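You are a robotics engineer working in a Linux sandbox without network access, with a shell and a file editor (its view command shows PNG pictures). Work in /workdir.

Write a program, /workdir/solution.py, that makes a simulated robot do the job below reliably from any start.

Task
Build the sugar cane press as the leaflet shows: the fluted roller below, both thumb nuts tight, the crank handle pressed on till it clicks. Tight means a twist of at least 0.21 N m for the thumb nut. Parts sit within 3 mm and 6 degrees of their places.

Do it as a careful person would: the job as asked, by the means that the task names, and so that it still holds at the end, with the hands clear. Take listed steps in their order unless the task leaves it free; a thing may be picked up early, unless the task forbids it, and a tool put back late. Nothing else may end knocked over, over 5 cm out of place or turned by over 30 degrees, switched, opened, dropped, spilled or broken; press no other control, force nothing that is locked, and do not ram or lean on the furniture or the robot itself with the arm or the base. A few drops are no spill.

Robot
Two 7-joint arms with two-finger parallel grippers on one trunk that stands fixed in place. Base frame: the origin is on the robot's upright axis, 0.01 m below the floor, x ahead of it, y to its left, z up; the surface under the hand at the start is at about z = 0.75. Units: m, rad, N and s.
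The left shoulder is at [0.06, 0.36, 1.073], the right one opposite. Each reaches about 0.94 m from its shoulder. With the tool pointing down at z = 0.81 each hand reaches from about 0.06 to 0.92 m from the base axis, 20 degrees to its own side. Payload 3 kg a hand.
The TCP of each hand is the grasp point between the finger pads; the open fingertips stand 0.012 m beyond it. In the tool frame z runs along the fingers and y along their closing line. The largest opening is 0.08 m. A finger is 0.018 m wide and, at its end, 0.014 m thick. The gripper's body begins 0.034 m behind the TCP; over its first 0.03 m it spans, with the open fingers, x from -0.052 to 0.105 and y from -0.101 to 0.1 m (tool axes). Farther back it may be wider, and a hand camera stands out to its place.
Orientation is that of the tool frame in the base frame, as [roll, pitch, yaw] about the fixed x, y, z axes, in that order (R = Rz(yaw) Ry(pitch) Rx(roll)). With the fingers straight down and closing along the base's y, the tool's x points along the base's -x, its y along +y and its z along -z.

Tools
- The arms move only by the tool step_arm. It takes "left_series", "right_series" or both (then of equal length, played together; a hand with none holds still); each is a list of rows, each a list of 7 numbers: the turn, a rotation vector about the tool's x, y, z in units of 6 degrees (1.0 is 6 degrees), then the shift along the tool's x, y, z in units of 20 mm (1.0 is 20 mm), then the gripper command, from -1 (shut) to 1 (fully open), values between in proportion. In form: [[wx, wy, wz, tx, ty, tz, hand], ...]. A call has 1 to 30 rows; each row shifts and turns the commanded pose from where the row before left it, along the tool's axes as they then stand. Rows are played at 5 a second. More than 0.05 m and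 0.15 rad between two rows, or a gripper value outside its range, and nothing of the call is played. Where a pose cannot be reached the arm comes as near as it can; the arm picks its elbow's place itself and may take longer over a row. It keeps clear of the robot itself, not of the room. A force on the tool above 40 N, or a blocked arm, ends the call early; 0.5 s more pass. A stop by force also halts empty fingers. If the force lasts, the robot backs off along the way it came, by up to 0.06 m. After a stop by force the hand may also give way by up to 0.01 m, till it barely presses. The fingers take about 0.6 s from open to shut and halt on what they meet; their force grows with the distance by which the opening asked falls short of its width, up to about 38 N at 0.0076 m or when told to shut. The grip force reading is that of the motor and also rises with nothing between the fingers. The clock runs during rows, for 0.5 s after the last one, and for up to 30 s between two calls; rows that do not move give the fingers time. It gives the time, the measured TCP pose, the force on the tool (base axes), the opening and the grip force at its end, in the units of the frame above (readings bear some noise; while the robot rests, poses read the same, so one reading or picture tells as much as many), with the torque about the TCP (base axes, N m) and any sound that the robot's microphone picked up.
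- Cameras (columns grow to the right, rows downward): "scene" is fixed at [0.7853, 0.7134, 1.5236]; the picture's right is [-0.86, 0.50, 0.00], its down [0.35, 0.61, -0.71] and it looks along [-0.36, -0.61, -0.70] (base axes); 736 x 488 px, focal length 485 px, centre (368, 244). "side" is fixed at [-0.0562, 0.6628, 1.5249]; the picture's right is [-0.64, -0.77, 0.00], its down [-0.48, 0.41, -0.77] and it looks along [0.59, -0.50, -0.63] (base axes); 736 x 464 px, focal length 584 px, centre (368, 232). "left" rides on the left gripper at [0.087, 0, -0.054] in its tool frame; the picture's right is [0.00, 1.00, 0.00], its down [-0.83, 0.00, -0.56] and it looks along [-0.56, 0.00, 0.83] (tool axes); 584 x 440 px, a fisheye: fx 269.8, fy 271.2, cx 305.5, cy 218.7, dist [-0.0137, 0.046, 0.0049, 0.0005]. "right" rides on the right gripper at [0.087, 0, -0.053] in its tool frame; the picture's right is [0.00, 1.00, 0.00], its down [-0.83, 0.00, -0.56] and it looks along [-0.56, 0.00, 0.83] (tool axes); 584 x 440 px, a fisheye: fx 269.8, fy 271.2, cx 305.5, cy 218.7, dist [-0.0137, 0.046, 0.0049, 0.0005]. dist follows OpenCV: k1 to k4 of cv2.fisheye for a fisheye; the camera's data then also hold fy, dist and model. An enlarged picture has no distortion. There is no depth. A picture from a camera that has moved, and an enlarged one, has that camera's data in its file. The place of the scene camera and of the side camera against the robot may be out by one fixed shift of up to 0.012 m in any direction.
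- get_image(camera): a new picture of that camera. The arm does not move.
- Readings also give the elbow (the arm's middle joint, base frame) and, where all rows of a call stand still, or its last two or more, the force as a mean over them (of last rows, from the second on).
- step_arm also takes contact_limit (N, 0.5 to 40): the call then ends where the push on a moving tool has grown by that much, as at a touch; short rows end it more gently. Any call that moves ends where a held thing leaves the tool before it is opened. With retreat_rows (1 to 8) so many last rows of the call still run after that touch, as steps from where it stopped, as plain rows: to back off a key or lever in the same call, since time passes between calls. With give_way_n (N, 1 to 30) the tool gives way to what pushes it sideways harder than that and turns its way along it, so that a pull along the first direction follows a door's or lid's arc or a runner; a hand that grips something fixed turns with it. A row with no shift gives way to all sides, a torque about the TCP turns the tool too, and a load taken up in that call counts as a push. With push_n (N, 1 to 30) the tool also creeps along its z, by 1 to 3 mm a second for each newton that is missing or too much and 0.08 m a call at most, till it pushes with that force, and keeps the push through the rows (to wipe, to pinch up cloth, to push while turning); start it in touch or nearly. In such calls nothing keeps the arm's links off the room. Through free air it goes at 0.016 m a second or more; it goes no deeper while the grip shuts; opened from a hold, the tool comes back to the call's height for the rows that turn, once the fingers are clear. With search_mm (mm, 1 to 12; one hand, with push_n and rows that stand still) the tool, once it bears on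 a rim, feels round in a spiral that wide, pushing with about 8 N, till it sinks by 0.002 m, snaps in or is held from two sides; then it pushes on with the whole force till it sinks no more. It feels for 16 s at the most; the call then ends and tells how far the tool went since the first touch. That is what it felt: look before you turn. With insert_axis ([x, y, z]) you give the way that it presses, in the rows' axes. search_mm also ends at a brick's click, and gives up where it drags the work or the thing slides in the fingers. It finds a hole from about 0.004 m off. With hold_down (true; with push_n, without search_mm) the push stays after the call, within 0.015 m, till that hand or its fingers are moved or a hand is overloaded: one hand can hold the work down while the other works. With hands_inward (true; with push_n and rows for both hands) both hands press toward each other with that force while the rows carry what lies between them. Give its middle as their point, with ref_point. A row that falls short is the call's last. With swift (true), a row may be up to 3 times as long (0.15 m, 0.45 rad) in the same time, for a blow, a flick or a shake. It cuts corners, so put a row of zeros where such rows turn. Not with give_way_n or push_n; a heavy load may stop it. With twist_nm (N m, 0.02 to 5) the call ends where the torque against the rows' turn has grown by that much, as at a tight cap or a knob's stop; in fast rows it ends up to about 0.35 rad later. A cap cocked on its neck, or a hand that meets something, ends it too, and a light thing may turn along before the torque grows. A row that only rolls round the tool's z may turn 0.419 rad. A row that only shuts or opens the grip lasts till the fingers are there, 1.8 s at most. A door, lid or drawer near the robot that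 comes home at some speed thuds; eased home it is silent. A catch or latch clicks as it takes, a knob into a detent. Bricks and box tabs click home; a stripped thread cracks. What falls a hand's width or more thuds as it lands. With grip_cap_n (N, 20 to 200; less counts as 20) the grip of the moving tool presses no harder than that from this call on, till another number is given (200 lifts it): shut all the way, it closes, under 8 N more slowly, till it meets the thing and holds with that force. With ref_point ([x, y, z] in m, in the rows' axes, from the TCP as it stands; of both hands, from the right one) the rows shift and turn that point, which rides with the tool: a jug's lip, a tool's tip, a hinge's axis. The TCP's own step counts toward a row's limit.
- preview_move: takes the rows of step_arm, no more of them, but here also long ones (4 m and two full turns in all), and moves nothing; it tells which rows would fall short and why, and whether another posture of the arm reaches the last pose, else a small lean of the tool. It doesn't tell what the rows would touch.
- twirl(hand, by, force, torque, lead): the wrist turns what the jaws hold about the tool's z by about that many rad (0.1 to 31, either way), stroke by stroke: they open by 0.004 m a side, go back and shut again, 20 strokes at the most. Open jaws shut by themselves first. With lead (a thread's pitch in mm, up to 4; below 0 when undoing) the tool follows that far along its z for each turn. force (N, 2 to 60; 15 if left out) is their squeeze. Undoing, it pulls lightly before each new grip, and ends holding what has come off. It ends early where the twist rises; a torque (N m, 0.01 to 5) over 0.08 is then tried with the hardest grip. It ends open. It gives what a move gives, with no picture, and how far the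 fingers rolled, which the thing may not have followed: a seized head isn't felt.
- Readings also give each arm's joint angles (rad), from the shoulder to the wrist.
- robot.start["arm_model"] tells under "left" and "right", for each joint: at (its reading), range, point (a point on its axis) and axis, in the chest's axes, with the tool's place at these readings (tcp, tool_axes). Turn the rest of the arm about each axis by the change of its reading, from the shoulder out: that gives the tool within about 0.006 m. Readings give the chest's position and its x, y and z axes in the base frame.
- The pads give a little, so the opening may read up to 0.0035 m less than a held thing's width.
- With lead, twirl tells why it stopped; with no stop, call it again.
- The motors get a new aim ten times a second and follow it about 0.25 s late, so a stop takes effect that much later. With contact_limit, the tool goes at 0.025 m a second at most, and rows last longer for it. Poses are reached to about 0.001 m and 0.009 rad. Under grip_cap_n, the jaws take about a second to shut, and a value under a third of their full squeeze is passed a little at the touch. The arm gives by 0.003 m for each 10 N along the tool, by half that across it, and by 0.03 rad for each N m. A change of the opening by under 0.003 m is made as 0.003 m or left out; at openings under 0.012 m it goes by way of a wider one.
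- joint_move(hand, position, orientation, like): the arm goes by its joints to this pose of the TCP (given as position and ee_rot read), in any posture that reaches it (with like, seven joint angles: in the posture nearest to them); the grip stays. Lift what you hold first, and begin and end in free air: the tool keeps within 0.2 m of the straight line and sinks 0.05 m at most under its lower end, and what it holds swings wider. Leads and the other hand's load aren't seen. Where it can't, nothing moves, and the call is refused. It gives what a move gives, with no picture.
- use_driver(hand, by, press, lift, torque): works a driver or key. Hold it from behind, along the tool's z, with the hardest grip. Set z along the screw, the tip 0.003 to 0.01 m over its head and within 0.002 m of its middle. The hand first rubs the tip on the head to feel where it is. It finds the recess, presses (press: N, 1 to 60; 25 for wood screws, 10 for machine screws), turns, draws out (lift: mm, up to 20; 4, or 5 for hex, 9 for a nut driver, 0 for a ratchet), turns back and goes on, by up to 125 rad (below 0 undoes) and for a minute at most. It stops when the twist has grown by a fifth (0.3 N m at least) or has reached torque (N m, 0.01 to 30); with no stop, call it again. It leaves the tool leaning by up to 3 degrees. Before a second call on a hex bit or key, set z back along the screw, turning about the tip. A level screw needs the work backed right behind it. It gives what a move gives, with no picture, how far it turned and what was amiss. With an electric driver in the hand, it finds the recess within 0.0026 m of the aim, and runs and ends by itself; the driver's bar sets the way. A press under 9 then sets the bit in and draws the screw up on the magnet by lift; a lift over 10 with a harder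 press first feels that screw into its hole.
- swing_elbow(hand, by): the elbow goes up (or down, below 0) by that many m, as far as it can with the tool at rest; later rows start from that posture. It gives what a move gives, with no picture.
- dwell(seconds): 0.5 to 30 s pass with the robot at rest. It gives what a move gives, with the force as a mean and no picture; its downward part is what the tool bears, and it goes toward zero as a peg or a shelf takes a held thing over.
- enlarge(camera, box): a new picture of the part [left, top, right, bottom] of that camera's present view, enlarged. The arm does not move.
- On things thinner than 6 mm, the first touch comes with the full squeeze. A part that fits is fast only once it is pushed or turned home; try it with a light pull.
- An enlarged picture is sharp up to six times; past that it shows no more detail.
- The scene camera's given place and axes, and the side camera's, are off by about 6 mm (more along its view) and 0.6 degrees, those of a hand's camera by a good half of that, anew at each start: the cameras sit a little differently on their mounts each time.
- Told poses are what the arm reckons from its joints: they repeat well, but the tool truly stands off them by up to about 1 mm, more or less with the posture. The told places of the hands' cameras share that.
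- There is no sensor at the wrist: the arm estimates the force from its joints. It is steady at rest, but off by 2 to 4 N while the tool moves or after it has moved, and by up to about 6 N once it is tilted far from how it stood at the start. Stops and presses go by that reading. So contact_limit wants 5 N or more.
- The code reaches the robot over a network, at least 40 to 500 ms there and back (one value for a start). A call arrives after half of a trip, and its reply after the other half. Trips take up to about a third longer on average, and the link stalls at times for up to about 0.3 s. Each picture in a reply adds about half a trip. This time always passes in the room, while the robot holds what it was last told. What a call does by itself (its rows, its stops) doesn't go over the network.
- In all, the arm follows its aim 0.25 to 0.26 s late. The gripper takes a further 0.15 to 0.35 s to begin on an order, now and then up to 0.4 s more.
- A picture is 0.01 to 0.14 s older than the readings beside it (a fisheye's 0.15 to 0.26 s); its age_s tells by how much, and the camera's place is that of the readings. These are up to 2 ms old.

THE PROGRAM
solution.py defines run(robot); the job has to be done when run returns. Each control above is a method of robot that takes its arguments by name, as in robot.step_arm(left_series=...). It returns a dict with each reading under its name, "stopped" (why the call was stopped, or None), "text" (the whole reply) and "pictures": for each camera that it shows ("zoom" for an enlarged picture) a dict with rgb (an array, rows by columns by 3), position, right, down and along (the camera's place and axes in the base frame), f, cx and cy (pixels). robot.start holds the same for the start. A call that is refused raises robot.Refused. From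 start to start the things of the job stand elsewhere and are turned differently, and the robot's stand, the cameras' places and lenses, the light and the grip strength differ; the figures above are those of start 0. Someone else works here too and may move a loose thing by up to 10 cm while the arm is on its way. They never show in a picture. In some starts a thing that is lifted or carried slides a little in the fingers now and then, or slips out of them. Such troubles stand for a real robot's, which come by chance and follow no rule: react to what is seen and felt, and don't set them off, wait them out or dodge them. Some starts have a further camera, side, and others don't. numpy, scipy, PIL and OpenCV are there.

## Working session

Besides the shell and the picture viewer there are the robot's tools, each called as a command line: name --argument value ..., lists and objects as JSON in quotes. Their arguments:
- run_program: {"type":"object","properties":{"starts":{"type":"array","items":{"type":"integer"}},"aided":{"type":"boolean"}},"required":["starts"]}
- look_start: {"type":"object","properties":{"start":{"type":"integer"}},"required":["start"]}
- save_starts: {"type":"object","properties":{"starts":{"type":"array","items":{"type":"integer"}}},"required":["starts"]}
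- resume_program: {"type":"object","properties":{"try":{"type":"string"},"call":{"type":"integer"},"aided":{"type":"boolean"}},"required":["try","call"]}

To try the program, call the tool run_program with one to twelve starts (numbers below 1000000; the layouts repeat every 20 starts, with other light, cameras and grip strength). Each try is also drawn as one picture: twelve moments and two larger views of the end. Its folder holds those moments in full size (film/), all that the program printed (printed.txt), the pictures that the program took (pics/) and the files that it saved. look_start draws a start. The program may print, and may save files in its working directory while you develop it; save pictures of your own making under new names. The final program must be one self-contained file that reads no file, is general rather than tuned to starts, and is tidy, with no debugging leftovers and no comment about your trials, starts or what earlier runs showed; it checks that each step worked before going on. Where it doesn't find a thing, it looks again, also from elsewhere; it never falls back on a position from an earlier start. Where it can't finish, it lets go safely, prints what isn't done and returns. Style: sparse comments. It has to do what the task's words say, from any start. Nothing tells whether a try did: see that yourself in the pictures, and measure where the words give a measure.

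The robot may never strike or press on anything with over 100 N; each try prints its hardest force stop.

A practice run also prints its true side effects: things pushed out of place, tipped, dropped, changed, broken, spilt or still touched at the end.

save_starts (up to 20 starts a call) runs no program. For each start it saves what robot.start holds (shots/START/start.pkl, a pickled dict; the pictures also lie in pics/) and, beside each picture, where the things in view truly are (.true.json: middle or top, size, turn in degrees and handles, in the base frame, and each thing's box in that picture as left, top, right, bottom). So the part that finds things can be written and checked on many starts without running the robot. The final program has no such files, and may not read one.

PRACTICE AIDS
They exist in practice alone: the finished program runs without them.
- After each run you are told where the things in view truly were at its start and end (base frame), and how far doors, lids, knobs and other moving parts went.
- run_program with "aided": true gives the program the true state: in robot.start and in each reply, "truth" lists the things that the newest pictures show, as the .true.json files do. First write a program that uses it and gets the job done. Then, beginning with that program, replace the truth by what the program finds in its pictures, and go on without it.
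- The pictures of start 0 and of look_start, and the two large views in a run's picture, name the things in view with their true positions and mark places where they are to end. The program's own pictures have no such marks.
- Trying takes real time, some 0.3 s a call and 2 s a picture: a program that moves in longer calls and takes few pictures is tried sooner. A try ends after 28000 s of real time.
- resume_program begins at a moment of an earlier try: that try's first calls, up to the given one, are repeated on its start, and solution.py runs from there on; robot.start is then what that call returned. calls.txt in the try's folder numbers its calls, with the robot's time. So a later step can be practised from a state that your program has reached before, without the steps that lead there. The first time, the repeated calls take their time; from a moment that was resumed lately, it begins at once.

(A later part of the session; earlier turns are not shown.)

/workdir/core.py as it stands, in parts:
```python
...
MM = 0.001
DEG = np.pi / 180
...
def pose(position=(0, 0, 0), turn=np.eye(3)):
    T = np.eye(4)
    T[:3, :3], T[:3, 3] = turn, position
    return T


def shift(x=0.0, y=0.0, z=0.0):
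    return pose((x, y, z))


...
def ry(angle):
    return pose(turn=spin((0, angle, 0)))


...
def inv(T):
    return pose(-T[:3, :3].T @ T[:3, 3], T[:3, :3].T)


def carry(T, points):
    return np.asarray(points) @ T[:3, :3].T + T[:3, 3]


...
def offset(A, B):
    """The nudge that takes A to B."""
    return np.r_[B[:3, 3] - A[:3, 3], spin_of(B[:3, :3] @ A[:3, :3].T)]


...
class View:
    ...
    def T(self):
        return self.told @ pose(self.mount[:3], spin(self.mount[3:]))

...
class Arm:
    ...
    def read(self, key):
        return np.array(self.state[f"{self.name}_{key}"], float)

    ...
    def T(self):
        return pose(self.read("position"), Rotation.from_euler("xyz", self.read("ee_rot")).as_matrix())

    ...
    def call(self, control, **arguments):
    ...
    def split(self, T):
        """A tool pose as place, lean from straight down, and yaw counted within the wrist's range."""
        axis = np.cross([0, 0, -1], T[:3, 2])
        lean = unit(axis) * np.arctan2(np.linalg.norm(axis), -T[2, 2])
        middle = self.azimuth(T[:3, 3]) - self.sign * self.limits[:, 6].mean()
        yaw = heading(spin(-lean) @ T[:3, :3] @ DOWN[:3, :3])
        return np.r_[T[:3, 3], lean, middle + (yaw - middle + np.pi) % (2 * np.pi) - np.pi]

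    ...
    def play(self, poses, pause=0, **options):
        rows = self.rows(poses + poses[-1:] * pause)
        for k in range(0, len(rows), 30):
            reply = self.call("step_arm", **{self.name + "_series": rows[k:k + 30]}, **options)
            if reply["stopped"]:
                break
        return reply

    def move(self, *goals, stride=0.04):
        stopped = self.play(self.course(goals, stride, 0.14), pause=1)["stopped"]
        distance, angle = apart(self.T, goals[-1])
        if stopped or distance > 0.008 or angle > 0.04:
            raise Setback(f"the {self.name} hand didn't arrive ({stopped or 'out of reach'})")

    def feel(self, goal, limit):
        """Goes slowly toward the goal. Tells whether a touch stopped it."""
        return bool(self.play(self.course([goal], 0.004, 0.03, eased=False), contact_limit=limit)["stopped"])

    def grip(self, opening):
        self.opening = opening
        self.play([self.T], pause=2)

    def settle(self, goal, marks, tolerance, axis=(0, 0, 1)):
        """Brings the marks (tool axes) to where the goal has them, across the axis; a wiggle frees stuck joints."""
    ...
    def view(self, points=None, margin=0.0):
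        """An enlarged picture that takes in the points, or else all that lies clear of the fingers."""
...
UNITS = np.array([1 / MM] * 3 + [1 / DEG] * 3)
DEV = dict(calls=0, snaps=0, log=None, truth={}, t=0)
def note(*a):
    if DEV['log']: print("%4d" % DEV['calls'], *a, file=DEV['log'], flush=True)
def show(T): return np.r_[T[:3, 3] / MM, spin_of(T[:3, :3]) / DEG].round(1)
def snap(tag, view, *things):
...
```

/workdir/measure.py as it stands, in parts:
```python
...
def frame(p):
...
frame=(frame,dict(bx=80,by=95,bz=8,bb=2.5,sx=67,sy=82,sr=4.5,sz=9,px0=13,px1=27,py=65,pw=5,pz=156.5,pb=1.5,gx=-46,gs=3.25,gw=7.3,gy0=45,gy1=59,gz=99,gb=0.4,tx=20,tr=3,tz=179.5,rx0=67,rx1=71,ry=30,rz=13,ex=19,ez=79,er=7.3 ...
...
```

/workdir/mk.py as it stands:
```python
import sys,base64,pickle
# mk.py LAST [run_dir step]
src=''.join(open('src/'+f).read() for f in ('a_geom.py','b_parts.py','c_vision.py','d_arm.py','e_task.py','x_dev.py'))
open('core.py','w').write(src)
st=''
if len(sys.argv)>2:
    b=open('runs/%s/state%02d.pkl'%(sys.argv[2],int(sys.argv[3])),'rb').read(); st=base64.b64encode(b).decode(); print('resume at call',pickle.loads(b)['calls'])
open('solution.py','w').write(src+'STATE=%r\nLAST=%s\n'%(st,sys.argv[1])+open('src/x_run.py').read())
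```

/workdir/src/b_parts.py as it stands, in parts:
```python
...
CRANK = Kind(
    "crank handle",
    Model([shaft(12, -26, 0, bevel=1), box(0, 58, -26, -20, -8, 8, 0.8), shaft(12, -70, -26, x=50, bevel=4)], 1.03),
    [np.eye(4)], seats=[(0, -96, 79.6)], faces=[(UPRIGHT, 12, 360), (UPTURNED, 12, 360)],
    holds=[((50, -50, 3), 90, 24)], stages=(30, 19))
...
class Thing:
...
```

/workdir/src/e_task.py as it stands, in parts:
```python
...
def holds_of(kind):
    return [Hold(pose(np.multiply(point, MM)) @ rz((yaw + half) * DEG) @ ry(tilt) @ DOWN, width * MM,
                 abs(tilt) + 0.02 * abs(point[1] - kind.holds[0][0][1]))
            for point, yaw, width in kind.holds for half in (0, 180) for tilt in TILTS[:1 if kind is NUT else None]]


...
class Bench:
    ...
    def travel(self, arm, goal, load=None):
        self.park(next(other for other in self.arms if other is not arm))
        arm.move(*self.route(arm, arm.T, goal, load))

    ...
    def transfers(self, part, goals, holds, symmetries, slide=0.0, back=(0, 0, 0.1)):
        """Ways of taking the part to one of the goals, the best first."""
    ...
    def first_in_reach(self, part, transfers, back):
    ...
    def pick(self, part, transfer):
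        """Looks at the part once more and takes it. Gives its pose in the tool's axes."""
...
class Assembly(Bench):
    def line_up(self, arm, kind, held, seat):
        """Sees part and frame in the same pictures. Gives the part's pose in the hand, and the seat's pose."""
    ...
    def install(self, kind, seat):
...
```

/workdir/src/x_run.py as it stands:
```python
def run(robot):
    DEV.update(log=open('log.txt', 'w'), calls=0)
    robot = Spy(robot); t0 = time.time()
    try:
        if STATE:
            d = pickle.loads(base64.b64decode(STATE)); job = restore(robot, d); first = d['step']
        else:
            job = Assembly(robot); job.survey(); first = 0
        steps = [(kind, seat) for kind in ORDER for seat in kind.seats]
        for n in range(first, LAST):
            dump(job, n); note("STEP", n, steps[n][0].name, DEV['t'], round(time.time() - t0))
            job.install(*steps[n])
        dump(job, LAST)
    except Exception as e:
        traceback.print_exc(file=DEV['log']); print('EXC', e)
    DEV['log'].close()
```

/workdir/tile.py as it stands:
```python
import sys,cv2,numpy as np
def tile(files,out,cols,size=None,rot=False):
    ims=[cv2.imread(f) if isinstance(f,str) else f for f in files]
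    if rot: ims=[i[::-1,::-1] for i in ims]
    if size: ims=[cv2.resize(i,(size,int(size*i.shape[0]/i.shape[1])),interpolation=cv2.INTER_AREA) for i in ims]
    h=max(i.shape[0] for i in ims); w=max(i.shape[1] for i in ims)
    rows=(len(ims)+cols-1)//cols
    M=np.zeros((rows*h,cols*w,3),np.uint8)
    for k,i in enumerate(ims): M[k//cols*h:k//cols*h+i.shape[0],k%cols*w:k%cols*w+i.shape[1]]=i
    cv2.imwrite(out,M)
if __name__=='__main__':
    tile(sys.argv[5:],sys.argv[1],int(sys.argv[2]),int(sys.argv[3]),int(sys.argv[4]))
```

run_program --starts '[0]' --aided true

```text
start 0: the program ran to its end; ended at 389 s after 233 calls; force stops 0; side effects: none; picture: runs/010_start0/film.png
truly, at the start (base frame, m): juice pan middle [0.348, 0.279, 0.764], turned 4.0 degrees; fluted roller middle [0.557, -0.274, 0.781], turned -180.0 degrees; smooth roller middle [0.639, -0.247, 0.781], turned -177.0 degrees; tall block middle [0.331, 0.085, 0.776], turned -156.0 degrees; short block middle [0.356, 0.153, 0.761], turned 25.0 degrees; tall block middle [0.438, 0.405, 0.776], turned 157.0 degrees; short block middle [0.528, 0.49, 0.761], turned 61.0 degrees; top bridge middle [0.559, 0.25, 0.763], turned 171.0 degrees; feed plate middle [0.539, 0.38, 0.806], turned -105.0 degrees; thumb nut middle [0.428, -0.368, 0.76], turned -51.0 degrees; thumb nut middle [0.545, -0.143, 0.76], turned -168.0 degrees; crank handle middle [0.415, -0.225, 0.762], turned 25.0 degrees; cane press leaflet middle [0.826, -0.058, 0.882], turned -84.0 degrees; plate rest middle [0.539, 0.38, 0.762], turned -105.0 degrees; roller rest middle [0.597, -0.252, 0.756], turned -84.0 degrees
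truly, at the end (base frame, m): juice pan middle [0.514, 0.003, 0.772], turned -85.0 degrees; fluted roller middle [0.515, -0.012, 0.829], turned 4.0 degrees; smooth roller middle [0.513, 0.006, 0.882], turned 5.0 degrees; tall block middle [0.508, 0.071, 0.856], turned -86.0 degrees; short block middle [0.508, 0.07, 0.894], turned 94.0 degrees; tall block middle [0.519, -0.059, 0.856], turned -85.0 degrees; short block middle [0.519, -0.059, 0.894], turned -86.0 degrees; top bridge middle [0.514, 0.006, 0.92], turned 94.0 degrees; feed plate middle [0.539, 0.38, 0.806], turned -105.0 degrees; thumb nut middle [0.428, -0.368, 0.76], turned -51.0 degrees; thumb nut middle [0.545, -0.143, 0.76], turned -168.0 degrees; crank handle middle [0.415, -0.225, 0.762], turned 25.0 degrees; cane press leaflet middle [0.826, -0.058, 0.882], turned -84.0 degrees; roller rest middle [0.597, -0.252, 0.756], turned -84.0 degrees; plate rest middle [0.539, 0.38, 0.762], turned -105.0 degrees
```

```bash
cd /workdir && cat $(ls -d runs/* | tail -1)/log.txt | grep -v found | cut -c1-200 | head -120
```

```text
  16 calibrated right [514.5   6.1 750.2   0.   -0.1   4.6] [-1.93 -0.48 -6.18 -3.97 -1.12 -2.61]
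  41 calibrated left [514.5   5.8 749.4  -0.   -0.2   4.5] [ 3.46 -2.37 -0.28  0.91  7.18  4.31]
  53 STEP 0 juice pan 67.8 51
  53   plan right 0 0 110 cost 0.61 rooms 8.0 4.5 slide 0 [ 0.    0.    0.   94.51]
  57   sighted 0.82 [-1.23  0.31  0.09 -0.03  0.15  0.13]
  59   sighted 0.86 [-0.21  0.01 -0.2  -0.13  0.01 -0.09]
  59   sighted [ 0.15 -0.11  0.2  -0.01  0.01  0.07]
  62   gripped False [ 0.72 -0.17 -0.12  0.19 -0.01 -0.03] width 3.0 37.9
  65   in hand 0.61 [-0.41  0.03 -0.44  0.24  0.12  0.57]
  65      slid 0.86 [-3.2   0.38 -0.29  0.35 -1.56 -0.03]
  65   frame 0.83 [-0.35  0.28  0.29  0.    0.01  0.02] seat [-0.35  0.28  0.29]
  66   settle tries 1 0.88
  66   settled [ -0.49  -0.33 104.8    0.08   0.16  -0.25] [ 0.7 -1.2 -1.6]
  67   lowered False [-0.49 -0.13 12.7   0.08  0.16 -0.25] [ 1.6 -0.6 -1.7] wanted 14.0
  69   in hand 0.84 [ 0.15  0.04  0.02 -0.15  0.14  0.08]
  69      slid 0.83 [-0.33  0.12  0.82 -0.24  0.49  0.03]
  69   frame 0.78 [-0.56  0.32 -0.18  0.06 -0.06  0.04] seat [-0.57  0.32 -0.18]
  70   settle tries 1 0.11
  70   settled [-0.04  0.02 13.71 -0.09 -0.04 -0.05] [ 1.3 -1.3 -1.2]
  71 STOP step_arm stopped in row 4 (right hand): the force on the tool changed by as much as was asked; the commanded pose now lies on the row's line, as far along as the tool got
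  71   lowered True [ 0.86 -0.03  0.34  0.02 -0.04 -0.05] [ 2.4 -2.1  0.3] wanted -2.0
  75   seated 0.83 [ 0.97 -1.44 -2.53 -0.37 -0.38  0.05]
  75 STEP 1 fluted roller 116.8 84
  75   plan left 0 0 55 cost 0.23 rooms 8.0 6.7 slide 0 [ -0.    -0.    -0.   -85.49]
  79   sighted 0.8 [-1.26 -0.02 -0.12  0.05  0.    0.09]
  81   sighted 0.83 [-0.38  0.17  0.9   0.1   0.01  0.03]
  81   sighted [0.04 0.18 0.12 0.01 0.   0.02]
  84   gripped False [ 0.69 -0.43 -0.59  0.08  0.23 -0.25] width 47.4 37.5
  87   in hand 0.85 [ 0.13 -0.09  0.4   0.01  0.29  0.07]
  87      slid 0.85 [ 0.1  -0.09  0.42  0.01  0.31  0.07]
  87   frame 0.9 [-0.77  0.26  0.02 -0.   -0.02  0.03] seat [-0.79  0.26  0.02]
  88   settle tries 1 0.98
  88   settled [-0.51 -0.02 94.92  0.34  0.08  0.35] [ 1.2  0.1 -5.1]
  89   lowered False [-0.41 -0.02 18.32  0.34  0.08  0.35] [ 0.1 -0.2 -4.5] wanted 18.0
  91   in hand 0.84 [-0.38  0.11  0.05  0.   -0.11  0.03]
  91      slid 0.67 [-0.66 -0.08  2.5  -0.01  2.45  0.21]
  91   frame 0.9 [-0.98  0.07  0.13 -0.02 -0.03  0.02] seat [-1.02  0.09  0.13]
  91   settle tries 0 0.65
  91   settled [-0.03 -0.23 18.17  0.24  0.08  0.33] [ 0.1 -0.2 -4.5]
  92 STOP step_arm stopped in row 6 (left hand): the force on the tool changed by as much as was asked; the commanded pose now lies on the row's line, as far along as the tool got
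  92   lowered True [ 0.25 -0.33  0.57  0.24  0.08  0.22] [ 1.   2.4 -2.8] wanted -2.0
  96   seated 0.77 [-0.67  0.38  1.85  0.35  0.27  0.01]
  96 STEP 2 tall block 155.7 111
  96   plan right 1 0 14 cost 0.41 rooms 8.0 2.9 slide 4 [  1.1  -13.96   0.   184.51]
 100   sighted 0.9 [-0.68  0.61  0.36  0.03 -0.03  0.3 ]
 102   sighted 0.91 [ 0.   -0.11  0.36 -0.02 -0.03 -0.05]
 102   sighted [ 0.   -0.03 -0.02  0.01 -0.    0.01]
 105   gripped False [ 0.02  0.29 -0.95  0.07  0.15 -0.05] width 21.9 37.8
 108   in hand 0.89 [ 0.41 -0.2  -0.02 -0.1   0.13 -0.31]
 108      slid 0.89 [ 0.42 -0.19 -0.02 -0.11  0.13 -0.33]
 108   frame 0.87 [-0.21  0.07  0.07 -0.03 -0.03 -0.02] seat [-0.22  0.11  0.03]
 108   settle tries 0 1.17
 108   settled [  0.66   0.88 106.15   0.05  -0.48   0.19] [ 2.1 -3.6  1.9]
 109   lowered False [ 0.86  0.38 82.35  0.05 -0.48  0.19] [ 1.  -2.   1.9] wanted 82.0
 111   in hand 0.87 [-0.05  0.03  0.08 -0.05 -0.    0.01]
 111      slid 0.87 [-0.05  0.03  0.08 -0.06 -0.    0.01]
 111   frame 0.86 [ 0.01  0.18  0.14 -0.05 -0.04 -0.02] seat [-0.02  0.25  0.08]
 112   settle tries 1 0.33
 112   settled [-0.12  0.17 82.51 -0.16  0.2   0.31] [ 1.4 -2.1  0.1]
 113   lowered False [ 0.08 -0.13  4.51 -0.16  0.2   0.31] [ 0.1 -0.4 -0.6] wanted 4.0
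 117   seated 0.84 [ 0.35 -0.16  0.56 -0.03  0.05 -0.26]
 117 STEP 3 tall block 194.1 142
 117   plan left 1 0 9 cost 1.55 rooms 2.7 2.3 slide 10 [-2.99 37.88  0.    4.51]
 122   sighted 0.96 [-0.73  0.2   0.28 -0.03 -0.12  0.24]
 124   sighted 0.94 [-0.11  0.08 -0.18 -0.01 -0.02 -0.06]
 124   sighted [ 0.   -0.1  -0.24 -0.   -0.02  0.06]
 127   gripped False [-0.25  0.64  0.99  0.01  0.07 -0.09] width 21.9 38.1
 131   in hand 0.84 [ 0.17 -0.46 -0.47 -0.07 -0.09 -0.02]
 131      slid 0.84 [ 0.15 -0.46 -0.47 -0.07 -0.11 -0.02]
 131   frame 0.86 [-0.57 -0.06 -0.25  0.01  0.01 -0.01] seat [-0.57 -0.07 -0.25]
 131   settle tries 0 0.51
 131   settled [  0.01  -0.49 106.46  -0.2   -0.36  -0.03] [ 2.1 -1.3  0.6]
 132   lowered False [-0.1  -0.63 82.55 -0.12 -0.24 -0.1 ] [ 1.7 -0.2  2. ] wanted 82.0
 134   in hand 0.82 [-0.56  0.19  0.04  0.1  -0.13 -0.01]
 134      slid 0.82 [-0.58  0.18  0.06  0.11 -0.13 -0.  ]
 134   frame 0.86 [-0.43  0.01 -0.51 -0.    0.   -0.02] seat [-0.45  0.   -0.51]
 137   settle tries 3 0.32
 137   settled [ 0.12 -0.21 81.92  0.03 -0.06  0.2 ] [ 1.  -0.2  1.1]
 138   lowered False [ 0.62  0.09 10.62  0.03 -0.06  0.2 ] [-0.5 -1.3  0.7] wanted 10.0
 142   seated 0.89 [ 0.08 -0.72  0.14 -0.09 -0.01 -0.1 ]
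 142 STEP 4 smooth roller 241.4 185
 142   plan right 0 0 0 cost 0.00 rooms 8.0 8.0 slide 0 [ 0.    0.    0.   94.51]
 146   sighted 0.86 [-0.47 -0.16  0.4  -0.11 -0.01 -0.09]
 148   sighted 0.81 [ 0.09  0.09  0.03 -0.15 -0.02  0.02]
 148   sighted [-0.05  0.01 -0.06 -0.01 -0.   -0.02]
 151   gripped False [-0.04 -0.3  -0.47  0.08 -0.14  0.01] width 47.1 38.6
 154   in hand 0.86 [-0.22  0.05  0.07  0.    0.17 -0.05]
 154      slid 0.86 [-0.23  0.05  0.08  0.    0.18 -0.05]
 154   frame 0.9 [-0.42  0.35  0.01  0.05  0.   -0.03] seat [-0.41  0.22  0.01]
 155   settle tries 1 0.55
 155   settled [-0.25 -0.41 42.72  0.11  0.07  0.08] [-0.7 -0.2 -6.3]
 156   lowered False [ 0.35 -0.21 17.92  0.11  0.07  0.08] [ 0.6 -3.1 -6.1] wanted 18.0
 158   in hand 0.82 [ 0.14 -0.28  0.09 -0.01  0.01 -0.11]
 158      slid 0.82 [ 0.13 -0.28  0.11 -0.02  0.02 -0.11]
 158   frame 0.86 [-0.46  0.17  0.1  -0.02  0.01 -0.01] seat [-0.44  0.22  0.1 ]
 159   settle tries 1 0.61
 159   settled [ 0.18  0.48 17.93  0.17  0.13 -0.13] [ 0.4 -1.7 -5.9]
 160 STOP step_arm stopped in row 5 (right hand): the force on the tool changed by as much as was asked; the commanded pose now lies on the row's line, as far along as the tool got
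 160   lowered True [-0.12 -0.13 -0.27 -0.11  0.05 -0.13] [-0.3 -2.3 -4.4] wanted -2.0
 164   seated 0.84 [-0.47 -0.29  0.76 -0.61 -0.09 -0.16]
 164 STEP 5 short block 277.9 211
 164   plan right 1 0 11 cost 0.43 rooms 8.0 3.8 slide 14 [ -0.     0.     0.   184.51]
 167   sighted 0.88 [-0.24  0.25  0.4  -0.   -0.03  1.03]
 169   sighted 0.93 [-0.12 -0.39 -0.07  0.   -0.01  0.01]
 169   sighted [ 0.14 -0.15  0.75  0.   -0.01 -0.09]
 172   gripped False [-0.3   0.73  0.91 -0.24  0.28  0.1 ] width 21.4 38.0
 175   in hand 0.85 [-0.45 -0.35  0.68  0.24  0.26 -0.36]
 175      slid 0.77 [-0.87 -0.35  0.94  0.29 -0.65 -0.44]
 175   frame 0.87 [ 0.13  0.3  -0.22  0.01 -0.04 -0.02] seat [ 0.06  0.29 -0.21]
 175   settle tries 0 0.94
 175   settled [-0.51 -0.58 52.34  0.31 -0.55  0.41] [ 0.6 -3.6 -2. ]
 176   lowered False [-0.76 -0.84 29.04  0.37 -0.66  0.53] [-0.8 -2.4 -0.6] wanted 29.0
 178   in hand 0.82 [-0.08  0.29 -0.18 -0.   -0.08  0.27]
 178      slid 0.8 [-0.3   0.29 -0.08  0.01 -0.6   0.28]
 178   frame 0.89 [-0.24  0.1  -0.11 -0.02 -0.02 -0.02] seat [-0.26  0.14 -0.14]
 179   settle tries 1 0.22
 179   settled [ 0.13  0.06 28.85  0.1   0.17  0.26] [ 0.1 -2.2 -0.9]
 180   lowered False [-0.17  0.36 14.15  0.1   0.17  0.26] [ 0.2  0.5 -0.5] wanted 14.0
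 184   seated 0.9 [ 0.28 -0.22  0.02  0.45  0.08 -0.2 ]
 184 STEP 6 short block 305.7 233
```

```bash
cd /workdir && d=runs/010_start0; sed -n '/STEP 7/,$p' $d/log.txt | cut -c1-150; python3 tile.py pics/a.png 3 640 0 $d/s0059* $d/s0064* $d/s0065* $d/s0068* $d/s0075* $d/s0096*; python3 mk.py 11 010_start0 8
```

```text
 208 STEP 7 top bridge 346.1 261
 208   plan right 0 0 0 cost 0.01 rooms 8.0 8.0 slide 0 [ 0.    0.    0.   94.51]
 213   sighted 0.76 [-1.58  0.68 -0.58  0.04  0.09  0.12]
 215   sighted 0.88 [ 0.25 -0.38  0.85 -0.11 -0.24 -0.06]
 215   sighted [-0.05  0.02 -0.09 -0.   -0.02 -0.03]
 218   gripped False [ 0.57  0.21 -0.92 -0.14  0.12 -0.34] width 13.799999999999999 37.9
 221   in hand 0.94 [-0.18 -0.38 -0.31  0.13 -0.23  0.11]
 221      slid 0.94 [-0.18 -0.39 -0.31  0.15 -0.23  0.11]
 221   frame 0.95 [ 0.06  0.08  0.32 -0.    0.01 -0.01] seat [0.08 0.08 0.32]
 221   settle tries 0 0.6
 221   settled [ 0.19 -0.49 37.33  0.14 -0.14  0.08] [ 2.1 -0.6  0.4]
 222   lowered False [ 0.64  0.02 27.63  0.15 -0.25  0.08] [ 0.8 -1.8 -1.7] wanted 27.0
 224   in hand 0.94 [ 0.24  0.39  0.11 -0.05 -0.04  0.03]
 224      slid 0.94 [ 0.24  0.39  0.12 -0.06 -0.04  0.03]
 224   frame 0.93 [-0.3   0.13  0.22  0.01 -0.01 -0.04] seat [-0.32  0.11  0.22]
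 228   settle tries 4 0.34
 228   settled [-0.25 -0.19 26.61  0.15  0.11  0.02] [-0.7 -1.5 -0.7]
 229   lowered False [ 0.    0.12 -0.29  0.16 -0.    0.02] [ 0.1 -4.   3.4] wanted -2.0
 233   seated 0.91 [ 0.31  0.27  0.08 -0.07  0.28 -0.1 ]
resume at call 233
```

View /workdir/pics/a.png

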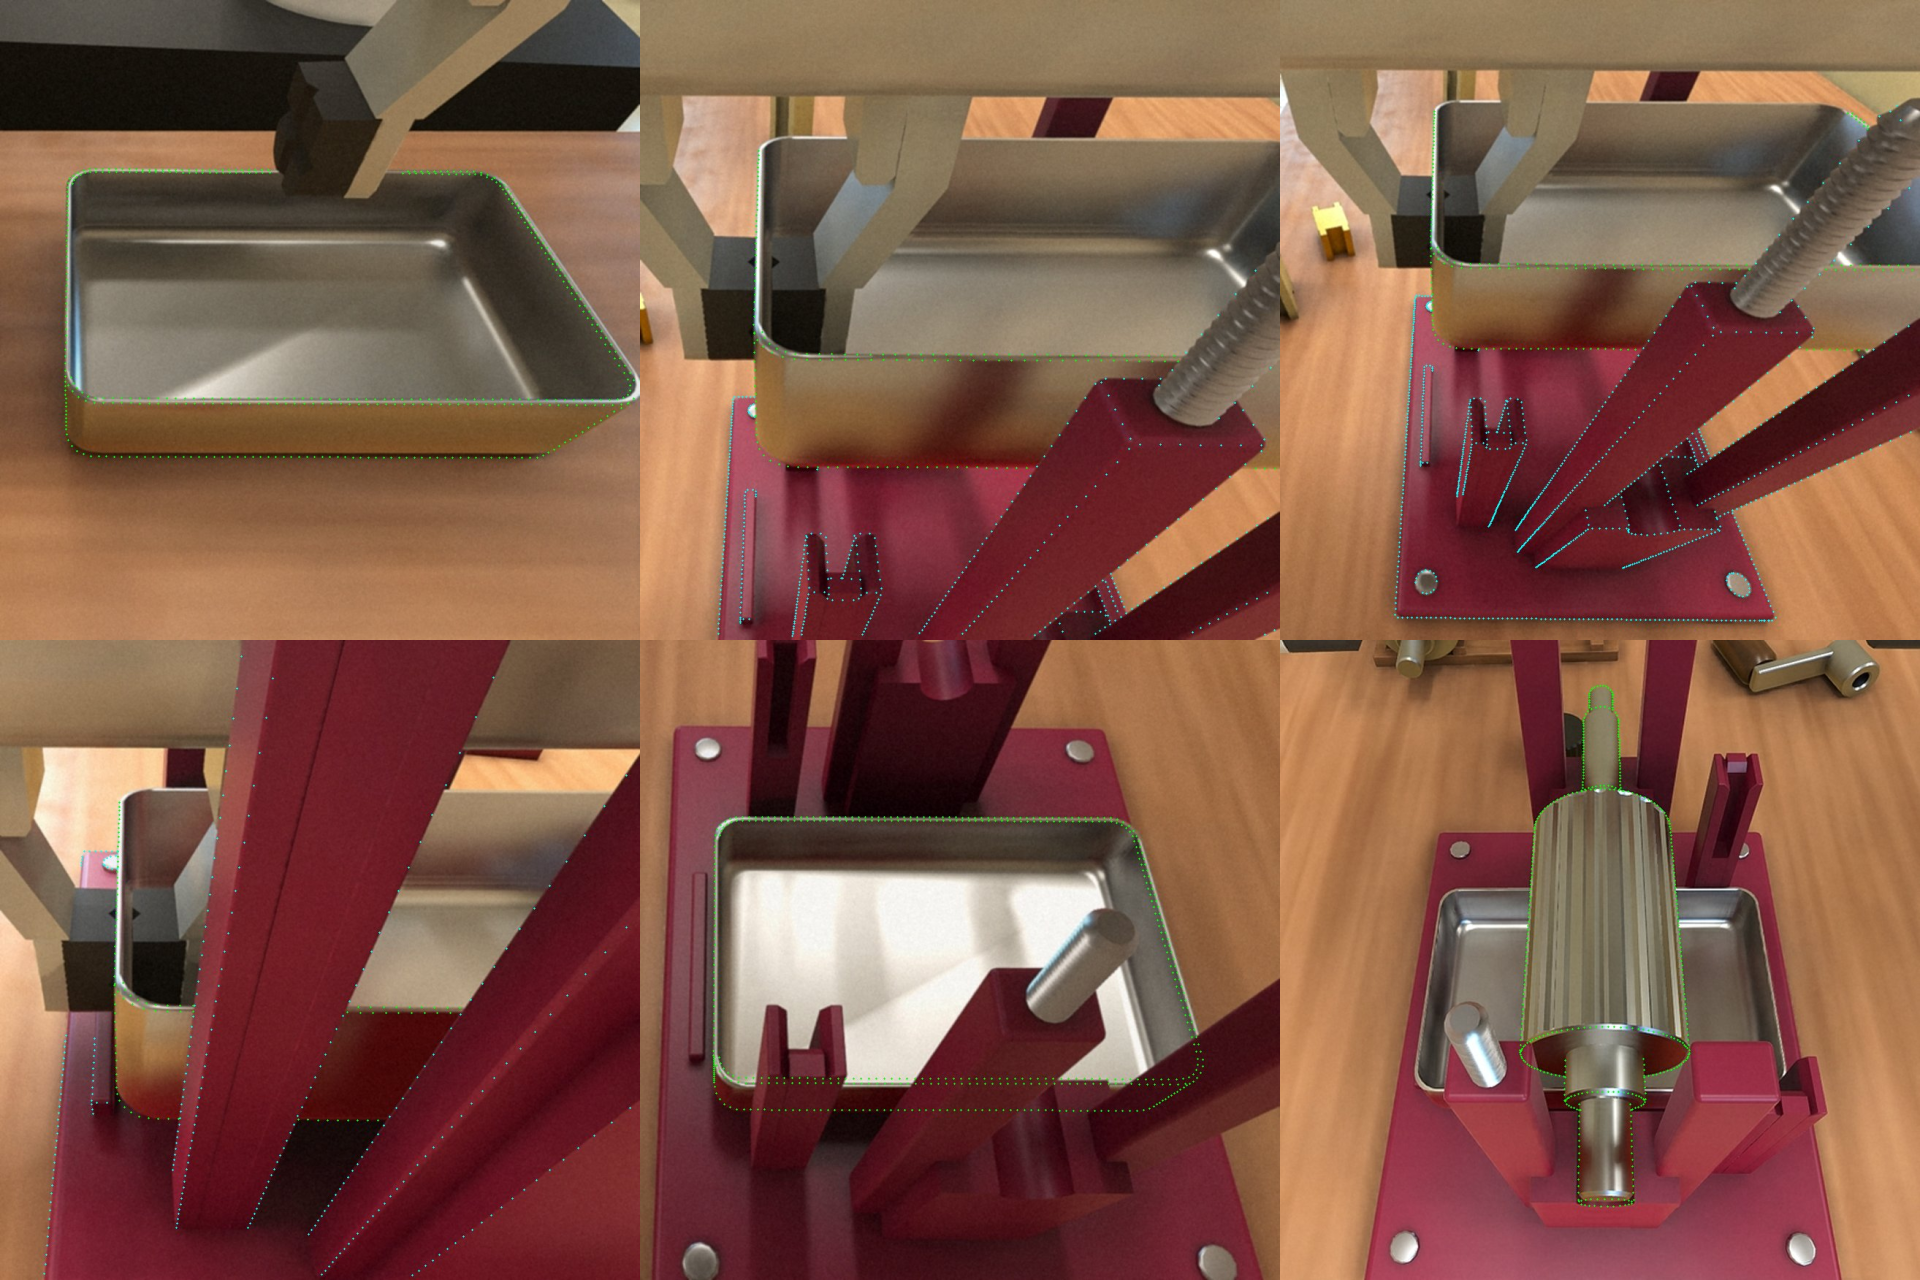

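resume_program --try "010_start0" --call 233 --aided true

```text
start 0: the program ran to its end; ended at 821 s after 73 calls; force stops 0; side effects: none; picture: runs/011_start0/film.png
truly, at the start (base frame, m): juice pan middle [0.348, 0.279, 0.764], turned 4.0 degrees; fluted roller middle [0.557, -0.274, 0.781], turned -180.0 degrees; smooth roller middle [0.639, -0.247, 0.781], turned -177.0 degrees; tall block middle [0.331, 0.085, 0.776], turned -156.0 degrees; short block middle [0.356, 0.153, 0.761], turned 25.0 degrees; tall block middle [0.438, 0.405, 0.776], turned 157.0 degrees; short block middle [0.528, 0.49, 0.761], turned 61.0 degrees; top bridge middle [0.559, 0.25, 0.763], turned 171.0 degrees; feed plate middle [0.539, 0.38, 0.806], turned -105.0 degrees; thumb nut middle [0.428, -0.368, 0.76], turned -51.0 degrees; thumb nut middle [0.545, -0.143, 0.76], turned -168.0 degrees; crank handle middle [0.415, -0.225, 0.762], turned 25.0 degrees; cane press leaflet middle [0.826, -0.058, 0.882], turned -84.0 degrees; plate rest middle [0.539, 0.38, 0.762], turned -105.0 degrees; roller rest middle [0.597, -0.252, 0.756], turned -84.0 degrees
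truly, at the end (base frame, m): juice pan middle [0.514, 0.003, 0.772], turned -85.0 degrees; fluted roller middle [0.515, -0.012, 0.829], turned 4.0 degrees; smooth roller middle [0.513, 0.006, 0.882], turned 5.0 degrees; tall block middle [0.508, 0.071, 0.856], turned -86.0 degrees; short block middle [0.508, 0.07, 0.894], turned 94.0 degrees; tall block middle [0.519, -0.059, 0.856], turned -85.0 degrees; short block middle [0.519, -0.059, 0.894], turned -86.0 degrees; top bridge middle [0.514, 0.006, 0.92], turned 94.0 degrees; feed plate middle [0.467, 0.003, 0.856], turned 95.0 degrees; thumb nut middle [0.498, -0.06, 0.925], turned 8.0 degrees; thumb nut middle [0.528, 0.073, 0.925], turned 77.0 degrees; crank handle middle [0.415, -0.225, 0.762], turned 25.0 degrees; roller rest middle [0.597, -0.252, 0.756], turned -84.0 degrees; cane press leaflet middle [0.826, -0.058, 0.882], turned -84.0 degrees; plate rest middle [0.539, 0.38, 0.762], turned -105.0 degrees
```

```bash
cd /workdir && ls runs | tail -1; cat $(ls -d runs/* | tail -1)/log.txt | grep -v -E "^(left_|right_|chest|time_s)" | cut -c1-260 | head -70; cat measure.py | head -50
```

```text
011_start0
 234 STEP 8 thumb nut 390.4 1
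 234   plan right 4 0 7 cost 0.55 rooms 6.1 3.2 slide 0 [ -0.    -0.    -0.   -40.49]
 237   sighted 0.62 [-0.28  0.21 -0.1  -0.   -0.   -2.93]
 239   sighted 0.74 [-0.58  0.4  -0.04  0.    0.    0.46]
 239   sighted [ 0.02 -0.57  0.66 -0.    0.    0.86]
 242   gripped False [ 0.72 -0.36  0.33  0.   -0.04  0.07] width 27.099999999999998 38.3
 245   in hand 0.71 [-0.53 -0.06 -0.18 -0.   -0.03  0.01]
 245      slid 0.64 [-4.18 -0.01  1.67 -0.02 -4.2   0.  ]
 245   frame 0.85 [ 0.13 -0.25  0.03  0.02 -0.03  0.03] seat [-0.   -0.29  0.05]
 246   settle tries 1 0.95
 246   settled [ 0.47 -0.8  30.07  0.16 -0.18 -0.11] [ 1.1 -1.3 -0.5]
 247   lowered False [ 0.67 -0.6  19.07  0.16 -0.18 -0.11] [ 1.7 -2.7 -0.1] wanted 19.0
 249   in hand 0.73 [ 0.1   0.01 -0.28 -0.    0.05  0.  ]
 249      slid 0.54 [-5.76  0.13  2.75 -0.03 -6.06 -0.01]
 249   frame 0.86 [-0.06 -0.28  0.22  0.01 -0.03  0.04] seat [-0.19 -0.29  0.24]
 252   settle tries 3 0.09
 252   settled [-0.07  0.01 19.77 -0.06  0.09  0.12] [ 1.8 -2.4 -0.2]
 253 STOP step_arm stopped in row 6 (right hand): the force on the tool changed by as much as was asked; the commanded pose now lies on the row's line, as far along as the tool got
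 253   lowered True [-0.07 -0.09  6.57 -0.06  0.09  0.12] [ 2.1 -2.3  2.2] wanted -2.0
 254   twirl time_s: 483.7
fingers rolled: 16.581
strokes: 6 [ -0.52   0.46   4.97   0.21   0.61 -50.7 ]
 255   twirl time_s: 548.5
fingers rolled: 15.708
strokes: 6 [ -0.36  -0.03   3.96   0.84   0.22 -51.45]
 256 STOP twirl the twist at the wrist rose to the torque asked for
 256   twirl time_s: 585.6
fingers rolled: 5.253
strokes: 4
stopped: the twist at the wrist rose to the torque asked for [ 0.19  0.43  3.47  0.03  0.02 44.02]
 260   seated 0.71 [-0.15 -0.07  0.27  0.6   0.56  0.18]
 260 STEP 9 thumb nut 590.6 129
 260   plan right 10 0 0 cost 1.01 rooms 6.1 3.3 slide 0 [ 0.   -0.    0.    4.51]
 263   sighted 0.61 [-1.36  0.09 -0.17  0.01  0.01 -2.89]
 265   sighted 0.68 [ 0.45 -0.2   0.16  0.    0.    1.29]
 265   sighted [-0.32  0.61  0.72  0.    0.   -0.65]
 268   gripped False [-0.94  0.56 -0.97  0.07  0.12  0.33] width 26.7 38.1
 271   in hand 0.72 [-0.02 -0.27 -0.03 -0.06  0.02  0.  ]
 271      slid 0.55 [-4.78 -0.15  2.34 -0.02 -5.33  0.01]
 271   frame 0.89 [-0.31 -0.07  0.51  0.05 -0.01  0.02] seat [-0.3  -0.23  0.45]
 272   settle tries 1 0.35
 272   settled [ 0.06  0.31 30.13 -0.11 -0.08  0.21] [ 2.9 -1.   0. ]
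 273   lowered False [-0.07  0.01 18.23 -0.12  0.03  0.21] [ 0.  -1.8  0.1] wanted 19.0
 275   in hand 0.71 [-0.11  0.01 -0.2  -0.03  0.04  0.  ]
 275      slid 0.29 [ -9.41   0.22   4.26  -0.03 -13.92   0.01]
 275   frame 0.89 [-0.19  0.1   0.5   0.07 -0.02  0.02] seat [-0.22 -0.1   0.41]
 275   settle tries 0 0.14
 275   settled [-0.05 -0.1  18.45 -0.1   0.09  0.21] [ 0.  -1.8  0.1]
 276 STOP step_arm stopped in row 6 (right hand): the force on the tool changed by as much as was asked; the commanded pose now lies on the row's line, as far along as the tool got
 276   lowered True [-0.05 -0.07  6.35  0.01  0.1   0.21] [ 0.  -0.5  1.6] wanted -2.0
 277   twirl time_s: 677.5
fingers rolled: 16.93
strokes: 6 [ -0.69  -0.35   3.46  -0.39   0.14 -70.22]
 278   twirl time_s: 741.9
fingers rolled: 15.708
strokes: 6 [  0.01  -1.55   0.76  -0.39   0.14 -70.33]
 279 STOP twirl the twist at the wrist rose to the torque asked for
 279   twirl time_s: 778.4
fingers rolled: 4.992
strokes: 4
stopped: the twist at the wrist rose to the torque asked for [ 0.34  0.96  0.24 -0.16  0.63 45.65]
 283   seated 0.74 [-0.4  -0.19  0.18 -0.55  0.47  0.4 ]
 283 STEP 10 feed plate 783.1 280
 283   plan left 0 0 11 cost 0.75 rooms 8.0 2.0 slide 24 [ -0.    -0.    -0.   -85.49]
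 287   sighted 0.76 [-0.14  0.06  0.14 -0.01 -0.04 -0.06]
 289   sighted 0.84 [-0.46 -0.17 -0.02  0.01  0.04 -0.  ]
 289   sighted [-0.03 -0.16  1.21 -0.01 -0.02 -0.04]
 292   gripped False [ 0.24  0.26 -0.34  0.03  0.02 -0.08] width 4.8 37.9
 296   in hand 0.87 [-0.33  0.54  0.85 -0.32  0.02  0.01]
 296      slid 0.87 [-0.41  0.54  0.91 -0.32  0.01  0.01]
import pickle,sys,json,os
exec(open('src/a_geom.py').read())
from tile import tile
np.set_printoptions(precision=2,suppress=True,linewidth=170)
class View:
    def __init__(s,p):
        s.rgb=p['rgb'];s.f,s.cx,s.cy=p['f'],p['cx'],p['cy'];s.hand=p['cam'];s.name=p['name']
        U,_,V=np.linalg.svd(np.c_[p['right'],p['down'],p['along']]);s.told=pose(p['position'],U@V)
        s.lab=cv2.GaussianBlur(cv2.cvtColor(s.rgb.astype(np.float32)/255,cv2.COLOR_RGB2Lab),(0,0),0.7)
        s.d=np.zeros(6)
    @property
    def T(s): return nudged(s.told@pose(EYE[s.hand][:3],spin(EYE[s.hand][3:])),s.d)
    def proj(s,X):
        c=carry(inv(s.T),X);return c[:,:2]/c[:,2:]*s.f+[s.cx-0.5,s.cy-0.5]
EYE={h:np.zeros(6) for h in HANDS}
def S2(): return itertools.product((1,-1),(1,-1))
def frame(p):
    s=[box(-p.bx,p.bx,-p.by,p.by,0,p.bz,p.bb)]
    for a,b in S2():
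        s+=[disc(a*p.sx,b*p.sy,p.sr,p.bz,p.sz),box(a*p.px0,a*p.px1,b*(p.py-p.pw),b*(p.py+p.pw),p.bz,p.pz,p.pb)]
        s+=[box(p.gx+a*p.gs,p.gx+a*p.gw,b*p.gy0,b*p.gy1,p.bz,p.gz,p.gb)]
    for a in (1,-1):
        s+=[disc(a*p.tx,a*p.py,p.tr,p.pz,p.tz,1.0),box(a*p.rx0,a*p.rx1,-p.ry,p.ry,p.bz,p.rz,0.5)]
        s+=[Prism([[(p.bz,-p.ex),(p.ez,-p.ex)]+arc(p.ez,0,p.er,270,90,15)+[(p.ez,p.ex),(p.bz,p.ex)]],a*(p.py-p.ew),a*(p.py+p.ew),axis=1)]
        s+=[box(p.gx-p.gs,p.gx+p.gs,a*p.gy2,a*p.gy1,p.bz,p.gz2),box(p.gx-p.gs,p.gx+p.gs,a*p.gy0,a*p.gy2,p.bz,p.gz3)]
    return s
def block(p,top):
    o=[(-p.c,0)]+arc(0,0,p.r,180,0,15)+[(p.c,0),(p.c,p.h)]+(arc(0,p.h,p.r,360,180,15) if top else [])+[(-p.c,p.h)]
    return [Prism([o],-p.w,p.w,axis=0)]+[box(a*p.s,a*p.w,b*p.c,b*p.l,0,p.h,p.b) for a,b in S2()]
def roller(p,long):
    s=[shaft(p.R,-p.L,p.L,bevel=p.b),shaft(p.cr,-p.cl,p.cl,bevel=1),shaft(p.r,-(p.l2 if long else p.l),p.l,bevel=0.5)]
    return s+([shaft(p.r3,-p.l3,-p.l2,bevel=1)] if long else [])
def rrest(p): return [box(-p.x,p.x,-p.y,p.y,0,p.z,0.5)]+[box(a*p.c+b*p.i,a*p.c+b*p.o,-p.y,p.y,p.z,p.h,0.5) for a,b in S2()]
def P(x,y,z,yaw): return shift(x,y,z)@rz(yaw*DEG)
DEF=dict(
frame=(frame,dict(bx=80,by=95,bz=8,bb=2.5,sx=67,sy=82,sr=4.5,sz=9,px0=13,px1=27,py=65,pw=5,pz=156.5,pb=1.5,gx=-46,gs=3.25,gw=7.3,gy0=45,gy1=59,gz=99,gb=0.4,tx=20,tr=3,tz=179.5,rx0=67,rx1=71,ry=30,rz=13,ex=19,ez=79,er=7.35,ew=11,gy2=54,gz2=95.3,gz3=55),P(.5127,.0074,.75,4.22),'frame_'),
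tall=(lambda p:block(p,1),dict(c=12.5,r=7,h=53,w=11,s=6,l=19,b=0.7),P(.438,.405,.75,157),'tall_'),
short=(lambda p:block(p,0),dict(c=12.5,r=7,h=23.5,w=11,s=6,l=19,b=0.7),P(.528,.49,.75,61),'short_'),
bridge=(lambda p:[Prism([rect(-p.x,p.x,-p.y,p.y),arc(p.hx,p.hy,p.r)[::-1],arc(-p.hx,-p.hy,p.r)[::-1]],0,p.z),box(-p.w,p.w,-p.l,p.l,p.z,p.h,p.b)],dict(x=28,y=80,hx=20,hy=64,r=3.8,z=8,w=6,l=28,h=26,b=2),P(.559,.25,.75,81),'bridge_'),
pan=(lambda p:[Prism([rounded(p.x,p.y,p.r),rounded(p.x-p.t,p.y-p.t,p.r-p.t)[::-1]],p.h-0.01,p.h),Prism([rounded(p.x2,p.y2,p.r)],0,2)],dict(x=65,y=41,r=8,t=1.5,h=28,x2=64,y2=40),P(.348,.279,.75,94),'pan_'),
plate=(lambda p:[Prism([rect(-p.y,p.y,6,p.h),arc(p.hy,p.hz,p.r)[::-1],arc(-p.hy,p.hz,p.r)[::-1]],-p.t,p.t,axis=0),box(-p.bx,p.bx,-p.by,p.by,0,6,0.5)]+[box(a*p.i,a*p.o,-p.by,p.by,6,p.bz,1) for a in (1,-1)],dict(y=52,h=106,hy=20,hz=56,r=13.5,t=2.5,bx=25,by=45,i=3,o=11,bz=24),P(.539,.38,.75,-15),'plate_'),
nut=(lambda p:[disc(0,0,p.R,p.z,p.h,p.b),disc(0,0,p.r,0,p.z)],dict(R=13.7,z=7,h=20,b=1,r=9),P(.428,-.368,.75,0),'nut_'),
crank=(lambda p:[shaft(p.R,-p.L,0,bevel=1),box(0,p.ax,-p.a1,-p.a0,-p.az,p.az,0.8),shaft(p.r,-p.h1,-p.h0,x=p.hx,bevel=p.hb)],dict(R=12,L=26,ax=58,a0=20,a1=26,az=8,r=12,h0=26.5,h1=70,hx=50,hb=3),P(.415,-.225,.762,25)@shift(-.025,.035),'crank_'),
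fluted=(lambda p:roller(p,1),dict(R=23.3,L=39,b=1,cr=10.5,cl=52,r=6.5,l=76,l2=97,l3=111,r3=4.2),P(.557,-.274,.781,6)@shift(0,.0175),('roll_','shaft_')),
smooth=(lambda p:roller(p,0),dict(R=23.5,L=39,b=1,cr=10.5,cl=52,r=6.5,l=76),P(.639,-.247,.781,6),'roll_'),
)
class NS:
    def __init__(s,k,v): s.__dict__.update(zip(k,v))
def search(v,uv,n,R):
    s=np.arange(-R-1,R+1.01,0.5);t=np.c_[-n[:,1],n[:,0]]
```

```bash
cd /workdir && sed -n '/ 296 /,$p' runs/011_start0/log.txt | cut -c1-170; grep -m3 -E "right_moment" runs/011_start0/log.txt
python3 - <<'E'
s=open('src/e_task.py').read()
s+='''
    def crank_test(self):
        kind = CRANK; part = self.loose[0]; axis = self.frame.T[:3, 1]
        back = -axis * kind.stages[0]
        goals = [self.frame.T @ kind.seats[0] @ ry(a * DEG) for a in (0, 180)]
        transfer = self.first_in_reach(part, self.transfers(part, goals, holds_of(kind), kind.symmetries, 0, back), back)
        arm = transfer.arm; seat = inv(self.frame.T) @ transfer.goal
        held = self.pick(part, transfer)
        self.travel(arm, pose(back) @ arm.frame @ seat @ inv(held), carry(held, kind.model.point[::5]))
        for height, lower in ((0.03, 0.019), (0.019, -0.002)):
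            held, goal = self.line_up(arm, kind, held, seat)
            goal = goal @ inv(held)
            arm.settle(pose(-axis * height) @ goal, carry(held, [[0, 0, 0], [0, -0.015, 0]]), 0.3 * MM, axis)
            note("  settled", offset(goal @ held, arm.T @ held) * UNITS, arm.force)
            touched = arm.feel(pose(axis * (height - lower)) @ arm.T, 6)
            note("  lowered", touched, show(inv(goal @ held) @ arm.T @ held), arm.force, arm.read("moment"), arm.width)
        for f in (5, 9, 13, 18):
            r = arm.play([arm.T] * 12, push_n=f, insert_axis=list(map(float, axis @ arm.T[:3, :3])))
            note("  pushed", f, show(inv(goal @ held) @ arm.T @ held), arm.force, arm.read("moment"), arm.width, [l for l in r['text'].split('\\n') if not l.startswith(('left', 'right', 'chest'))])
            v = arm.view(carry(arm.T @ held, kind.model.point), 0.02); snap('push', v, Thing(kind.model, arm.T @ held))
            note([t for t in DEV['truth'] if t['name'][:5] in ('crank', 'flute')])
        arm.grip(0.05)
        arm.move(shift(z=0.06) @ arm.T)
        arm.call('dwell', seconds=2)
        v = arm.view(carry(arm.T, [[0, 0, 0.07]]), 0.08); snap('end', v)
        note([t for t in DEV['truth'] if t['name'][:5] in ('crank', 'flute')])
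'''
open('src/e_task.py','w').write(s)
s=open('src/x_run.py').read()
s=s.replace("job.install(*steps[n])","job.install(*steps[n]) if n < 11 else job.crank_test()")
open('src/x_run.py','w').write(s)
E
python3 mk.py 12 011_start0 11; tail -2 runs/011_start0/calls.txt
```

```text
 296   in hand 0.87 [-0.33  0.54  0.85 -0.32  0.02  0.01]
 296      slid 0.87 [-0.41  0.54  0.91 -0.32  0.01  0.01]
 296   frame 0.88 [-0.55  0.3   0.1   0.   -0.01  0.1 ] seat [-0.55  0.22  0.09]
 296   settle tries 0 0.97
 296   settled [ 0.72 -0.52 61.08 -0.01 -0.33 -0.12] [1.  0.7 0.5]
 297   lowered False [ 0.8   0.18 48.88  0.1  -0.32 -0.12] [-0.2  0.7 -0.2] wanted 49.0
 299   in hand 0.87 [ 0.14  0.03 -0.17  0.02  0.12  0.04]
 299      slid 0.87 [-0.69  0.    0.22  0.02 -0.11 -0.  ]
 299   frame 0.89 [-0.45  0.13 -0.26  0.02 -0.03  0.1 ] seat [-0.47  0.04 -0.29]
 301   settle tries 2 0.3
 301   settled [-0.25 -0.16 49.32 -0.    0.24  0.01] [-0.6 -0.8 -2.2]
 302   lowered False [-0.57 -0.45 23.82  0.17  0.19 -0.1 ] [ 0.8  0.6 -0.7] wanted 24.0
 306   seated 0.93 [-1.14 -0.55 -0.   -0.33 -0.05  0.24]
right_moment: [0.21, 0.02, -0.09]
right_moment: [0.27, 0.05, -0.07]
right_moment: [0.28, -0.04, -0.25]
resume at call 306
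305 820.9 s step_arm
306 821.0 s enlarge
```

resume_program --try "011_start0" --call 306 --aided true

```text
start 0: the program ran to its end; ended at 873 s after 36 calls; force stops 0; side effects: none; picture: runs/012_start0/film.png
truly, at the start (base frame, m): juice pan middle [0.348, 0.279, 0.764], turned 4.0 degrees; fluted roller middle [0.557, -0.274, 0.781], turned -180.0 degrees; smooth roller middle [0.639, -0.247, 0.781], turned -177.0 degrees; tall block middle [0.331, 0.085, 0.776], turned -156.0 degrees; short block middle [0.356, 0.153, 0.761], turned 25.0 degrees; tall block middle [0.438, 0.405, 0.776], turned 157.0 degrees; short block middle [0.528, 0.49, 0.761], turned 61.0 degrees; top bridge middle [0.559, 0.25, 0.763], turned 171.0 degrees; feed plate middle [0.539, 0.38, 0.806], turned -105.0 degrees; thumb nut middle [0.428, -0.368, 0.76], turned -51.0 degrees; thumb nut middle [0.545, -0.143, 0.76], turned -168.0 degrees; crank handle middle [0.415, -0.225, 0.762], turned 25.0 degrees; cane press leaflet middle [0.826, -0.058, 0.882], turned -84.0 degrees; plate rest middle [0.539, 0.38, 0.762], turned -105.0 degrees; roller rest middle [0.597, -0.252, 0.756], turned -84.0 degrees
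truly, at the end (base frame, m): juice pan middle [0.514, 0.003, 0.772], turned -85.0 degrees; fluted roller middle [0.514, -0.01, 0.829], turned -176.0 degrees; smooth roller middle [0.513, 0.006, 0.882], turned 5.0 degrees; tall block middle [0.508, 0.071, 0.856], turned -85.0 degrees; short block middle [0.508, 0.071, 0.894], turned 95.0 degrees; tall block middle [0.519, -0.059, 0.856], turned -85.0 degrees; short block middle [0.519, -0.059, 0.894], turned -86.0 degrees; top bridge middle [0.514, 0.006, 0.92], turned 94.0 degrees; feed plate middle [0.467, 0.003, 0.856], turned 95.0 degrees; thumb nut middle [0.498, -0.06, 0.925], turned 8.0 degrees; thumb nut middle [0.528, 0.073, 0.925], turned 77.0 degrees; crank handle middle [0.515, -0.122, 0.805], turned -176.0 degrees; roller rest middle [0.597, -0.252, 0.756], turned -84.0 degrees; cane press leaflet middle [0.826, -0.058, 0.882], turned -84.0 degrees
```

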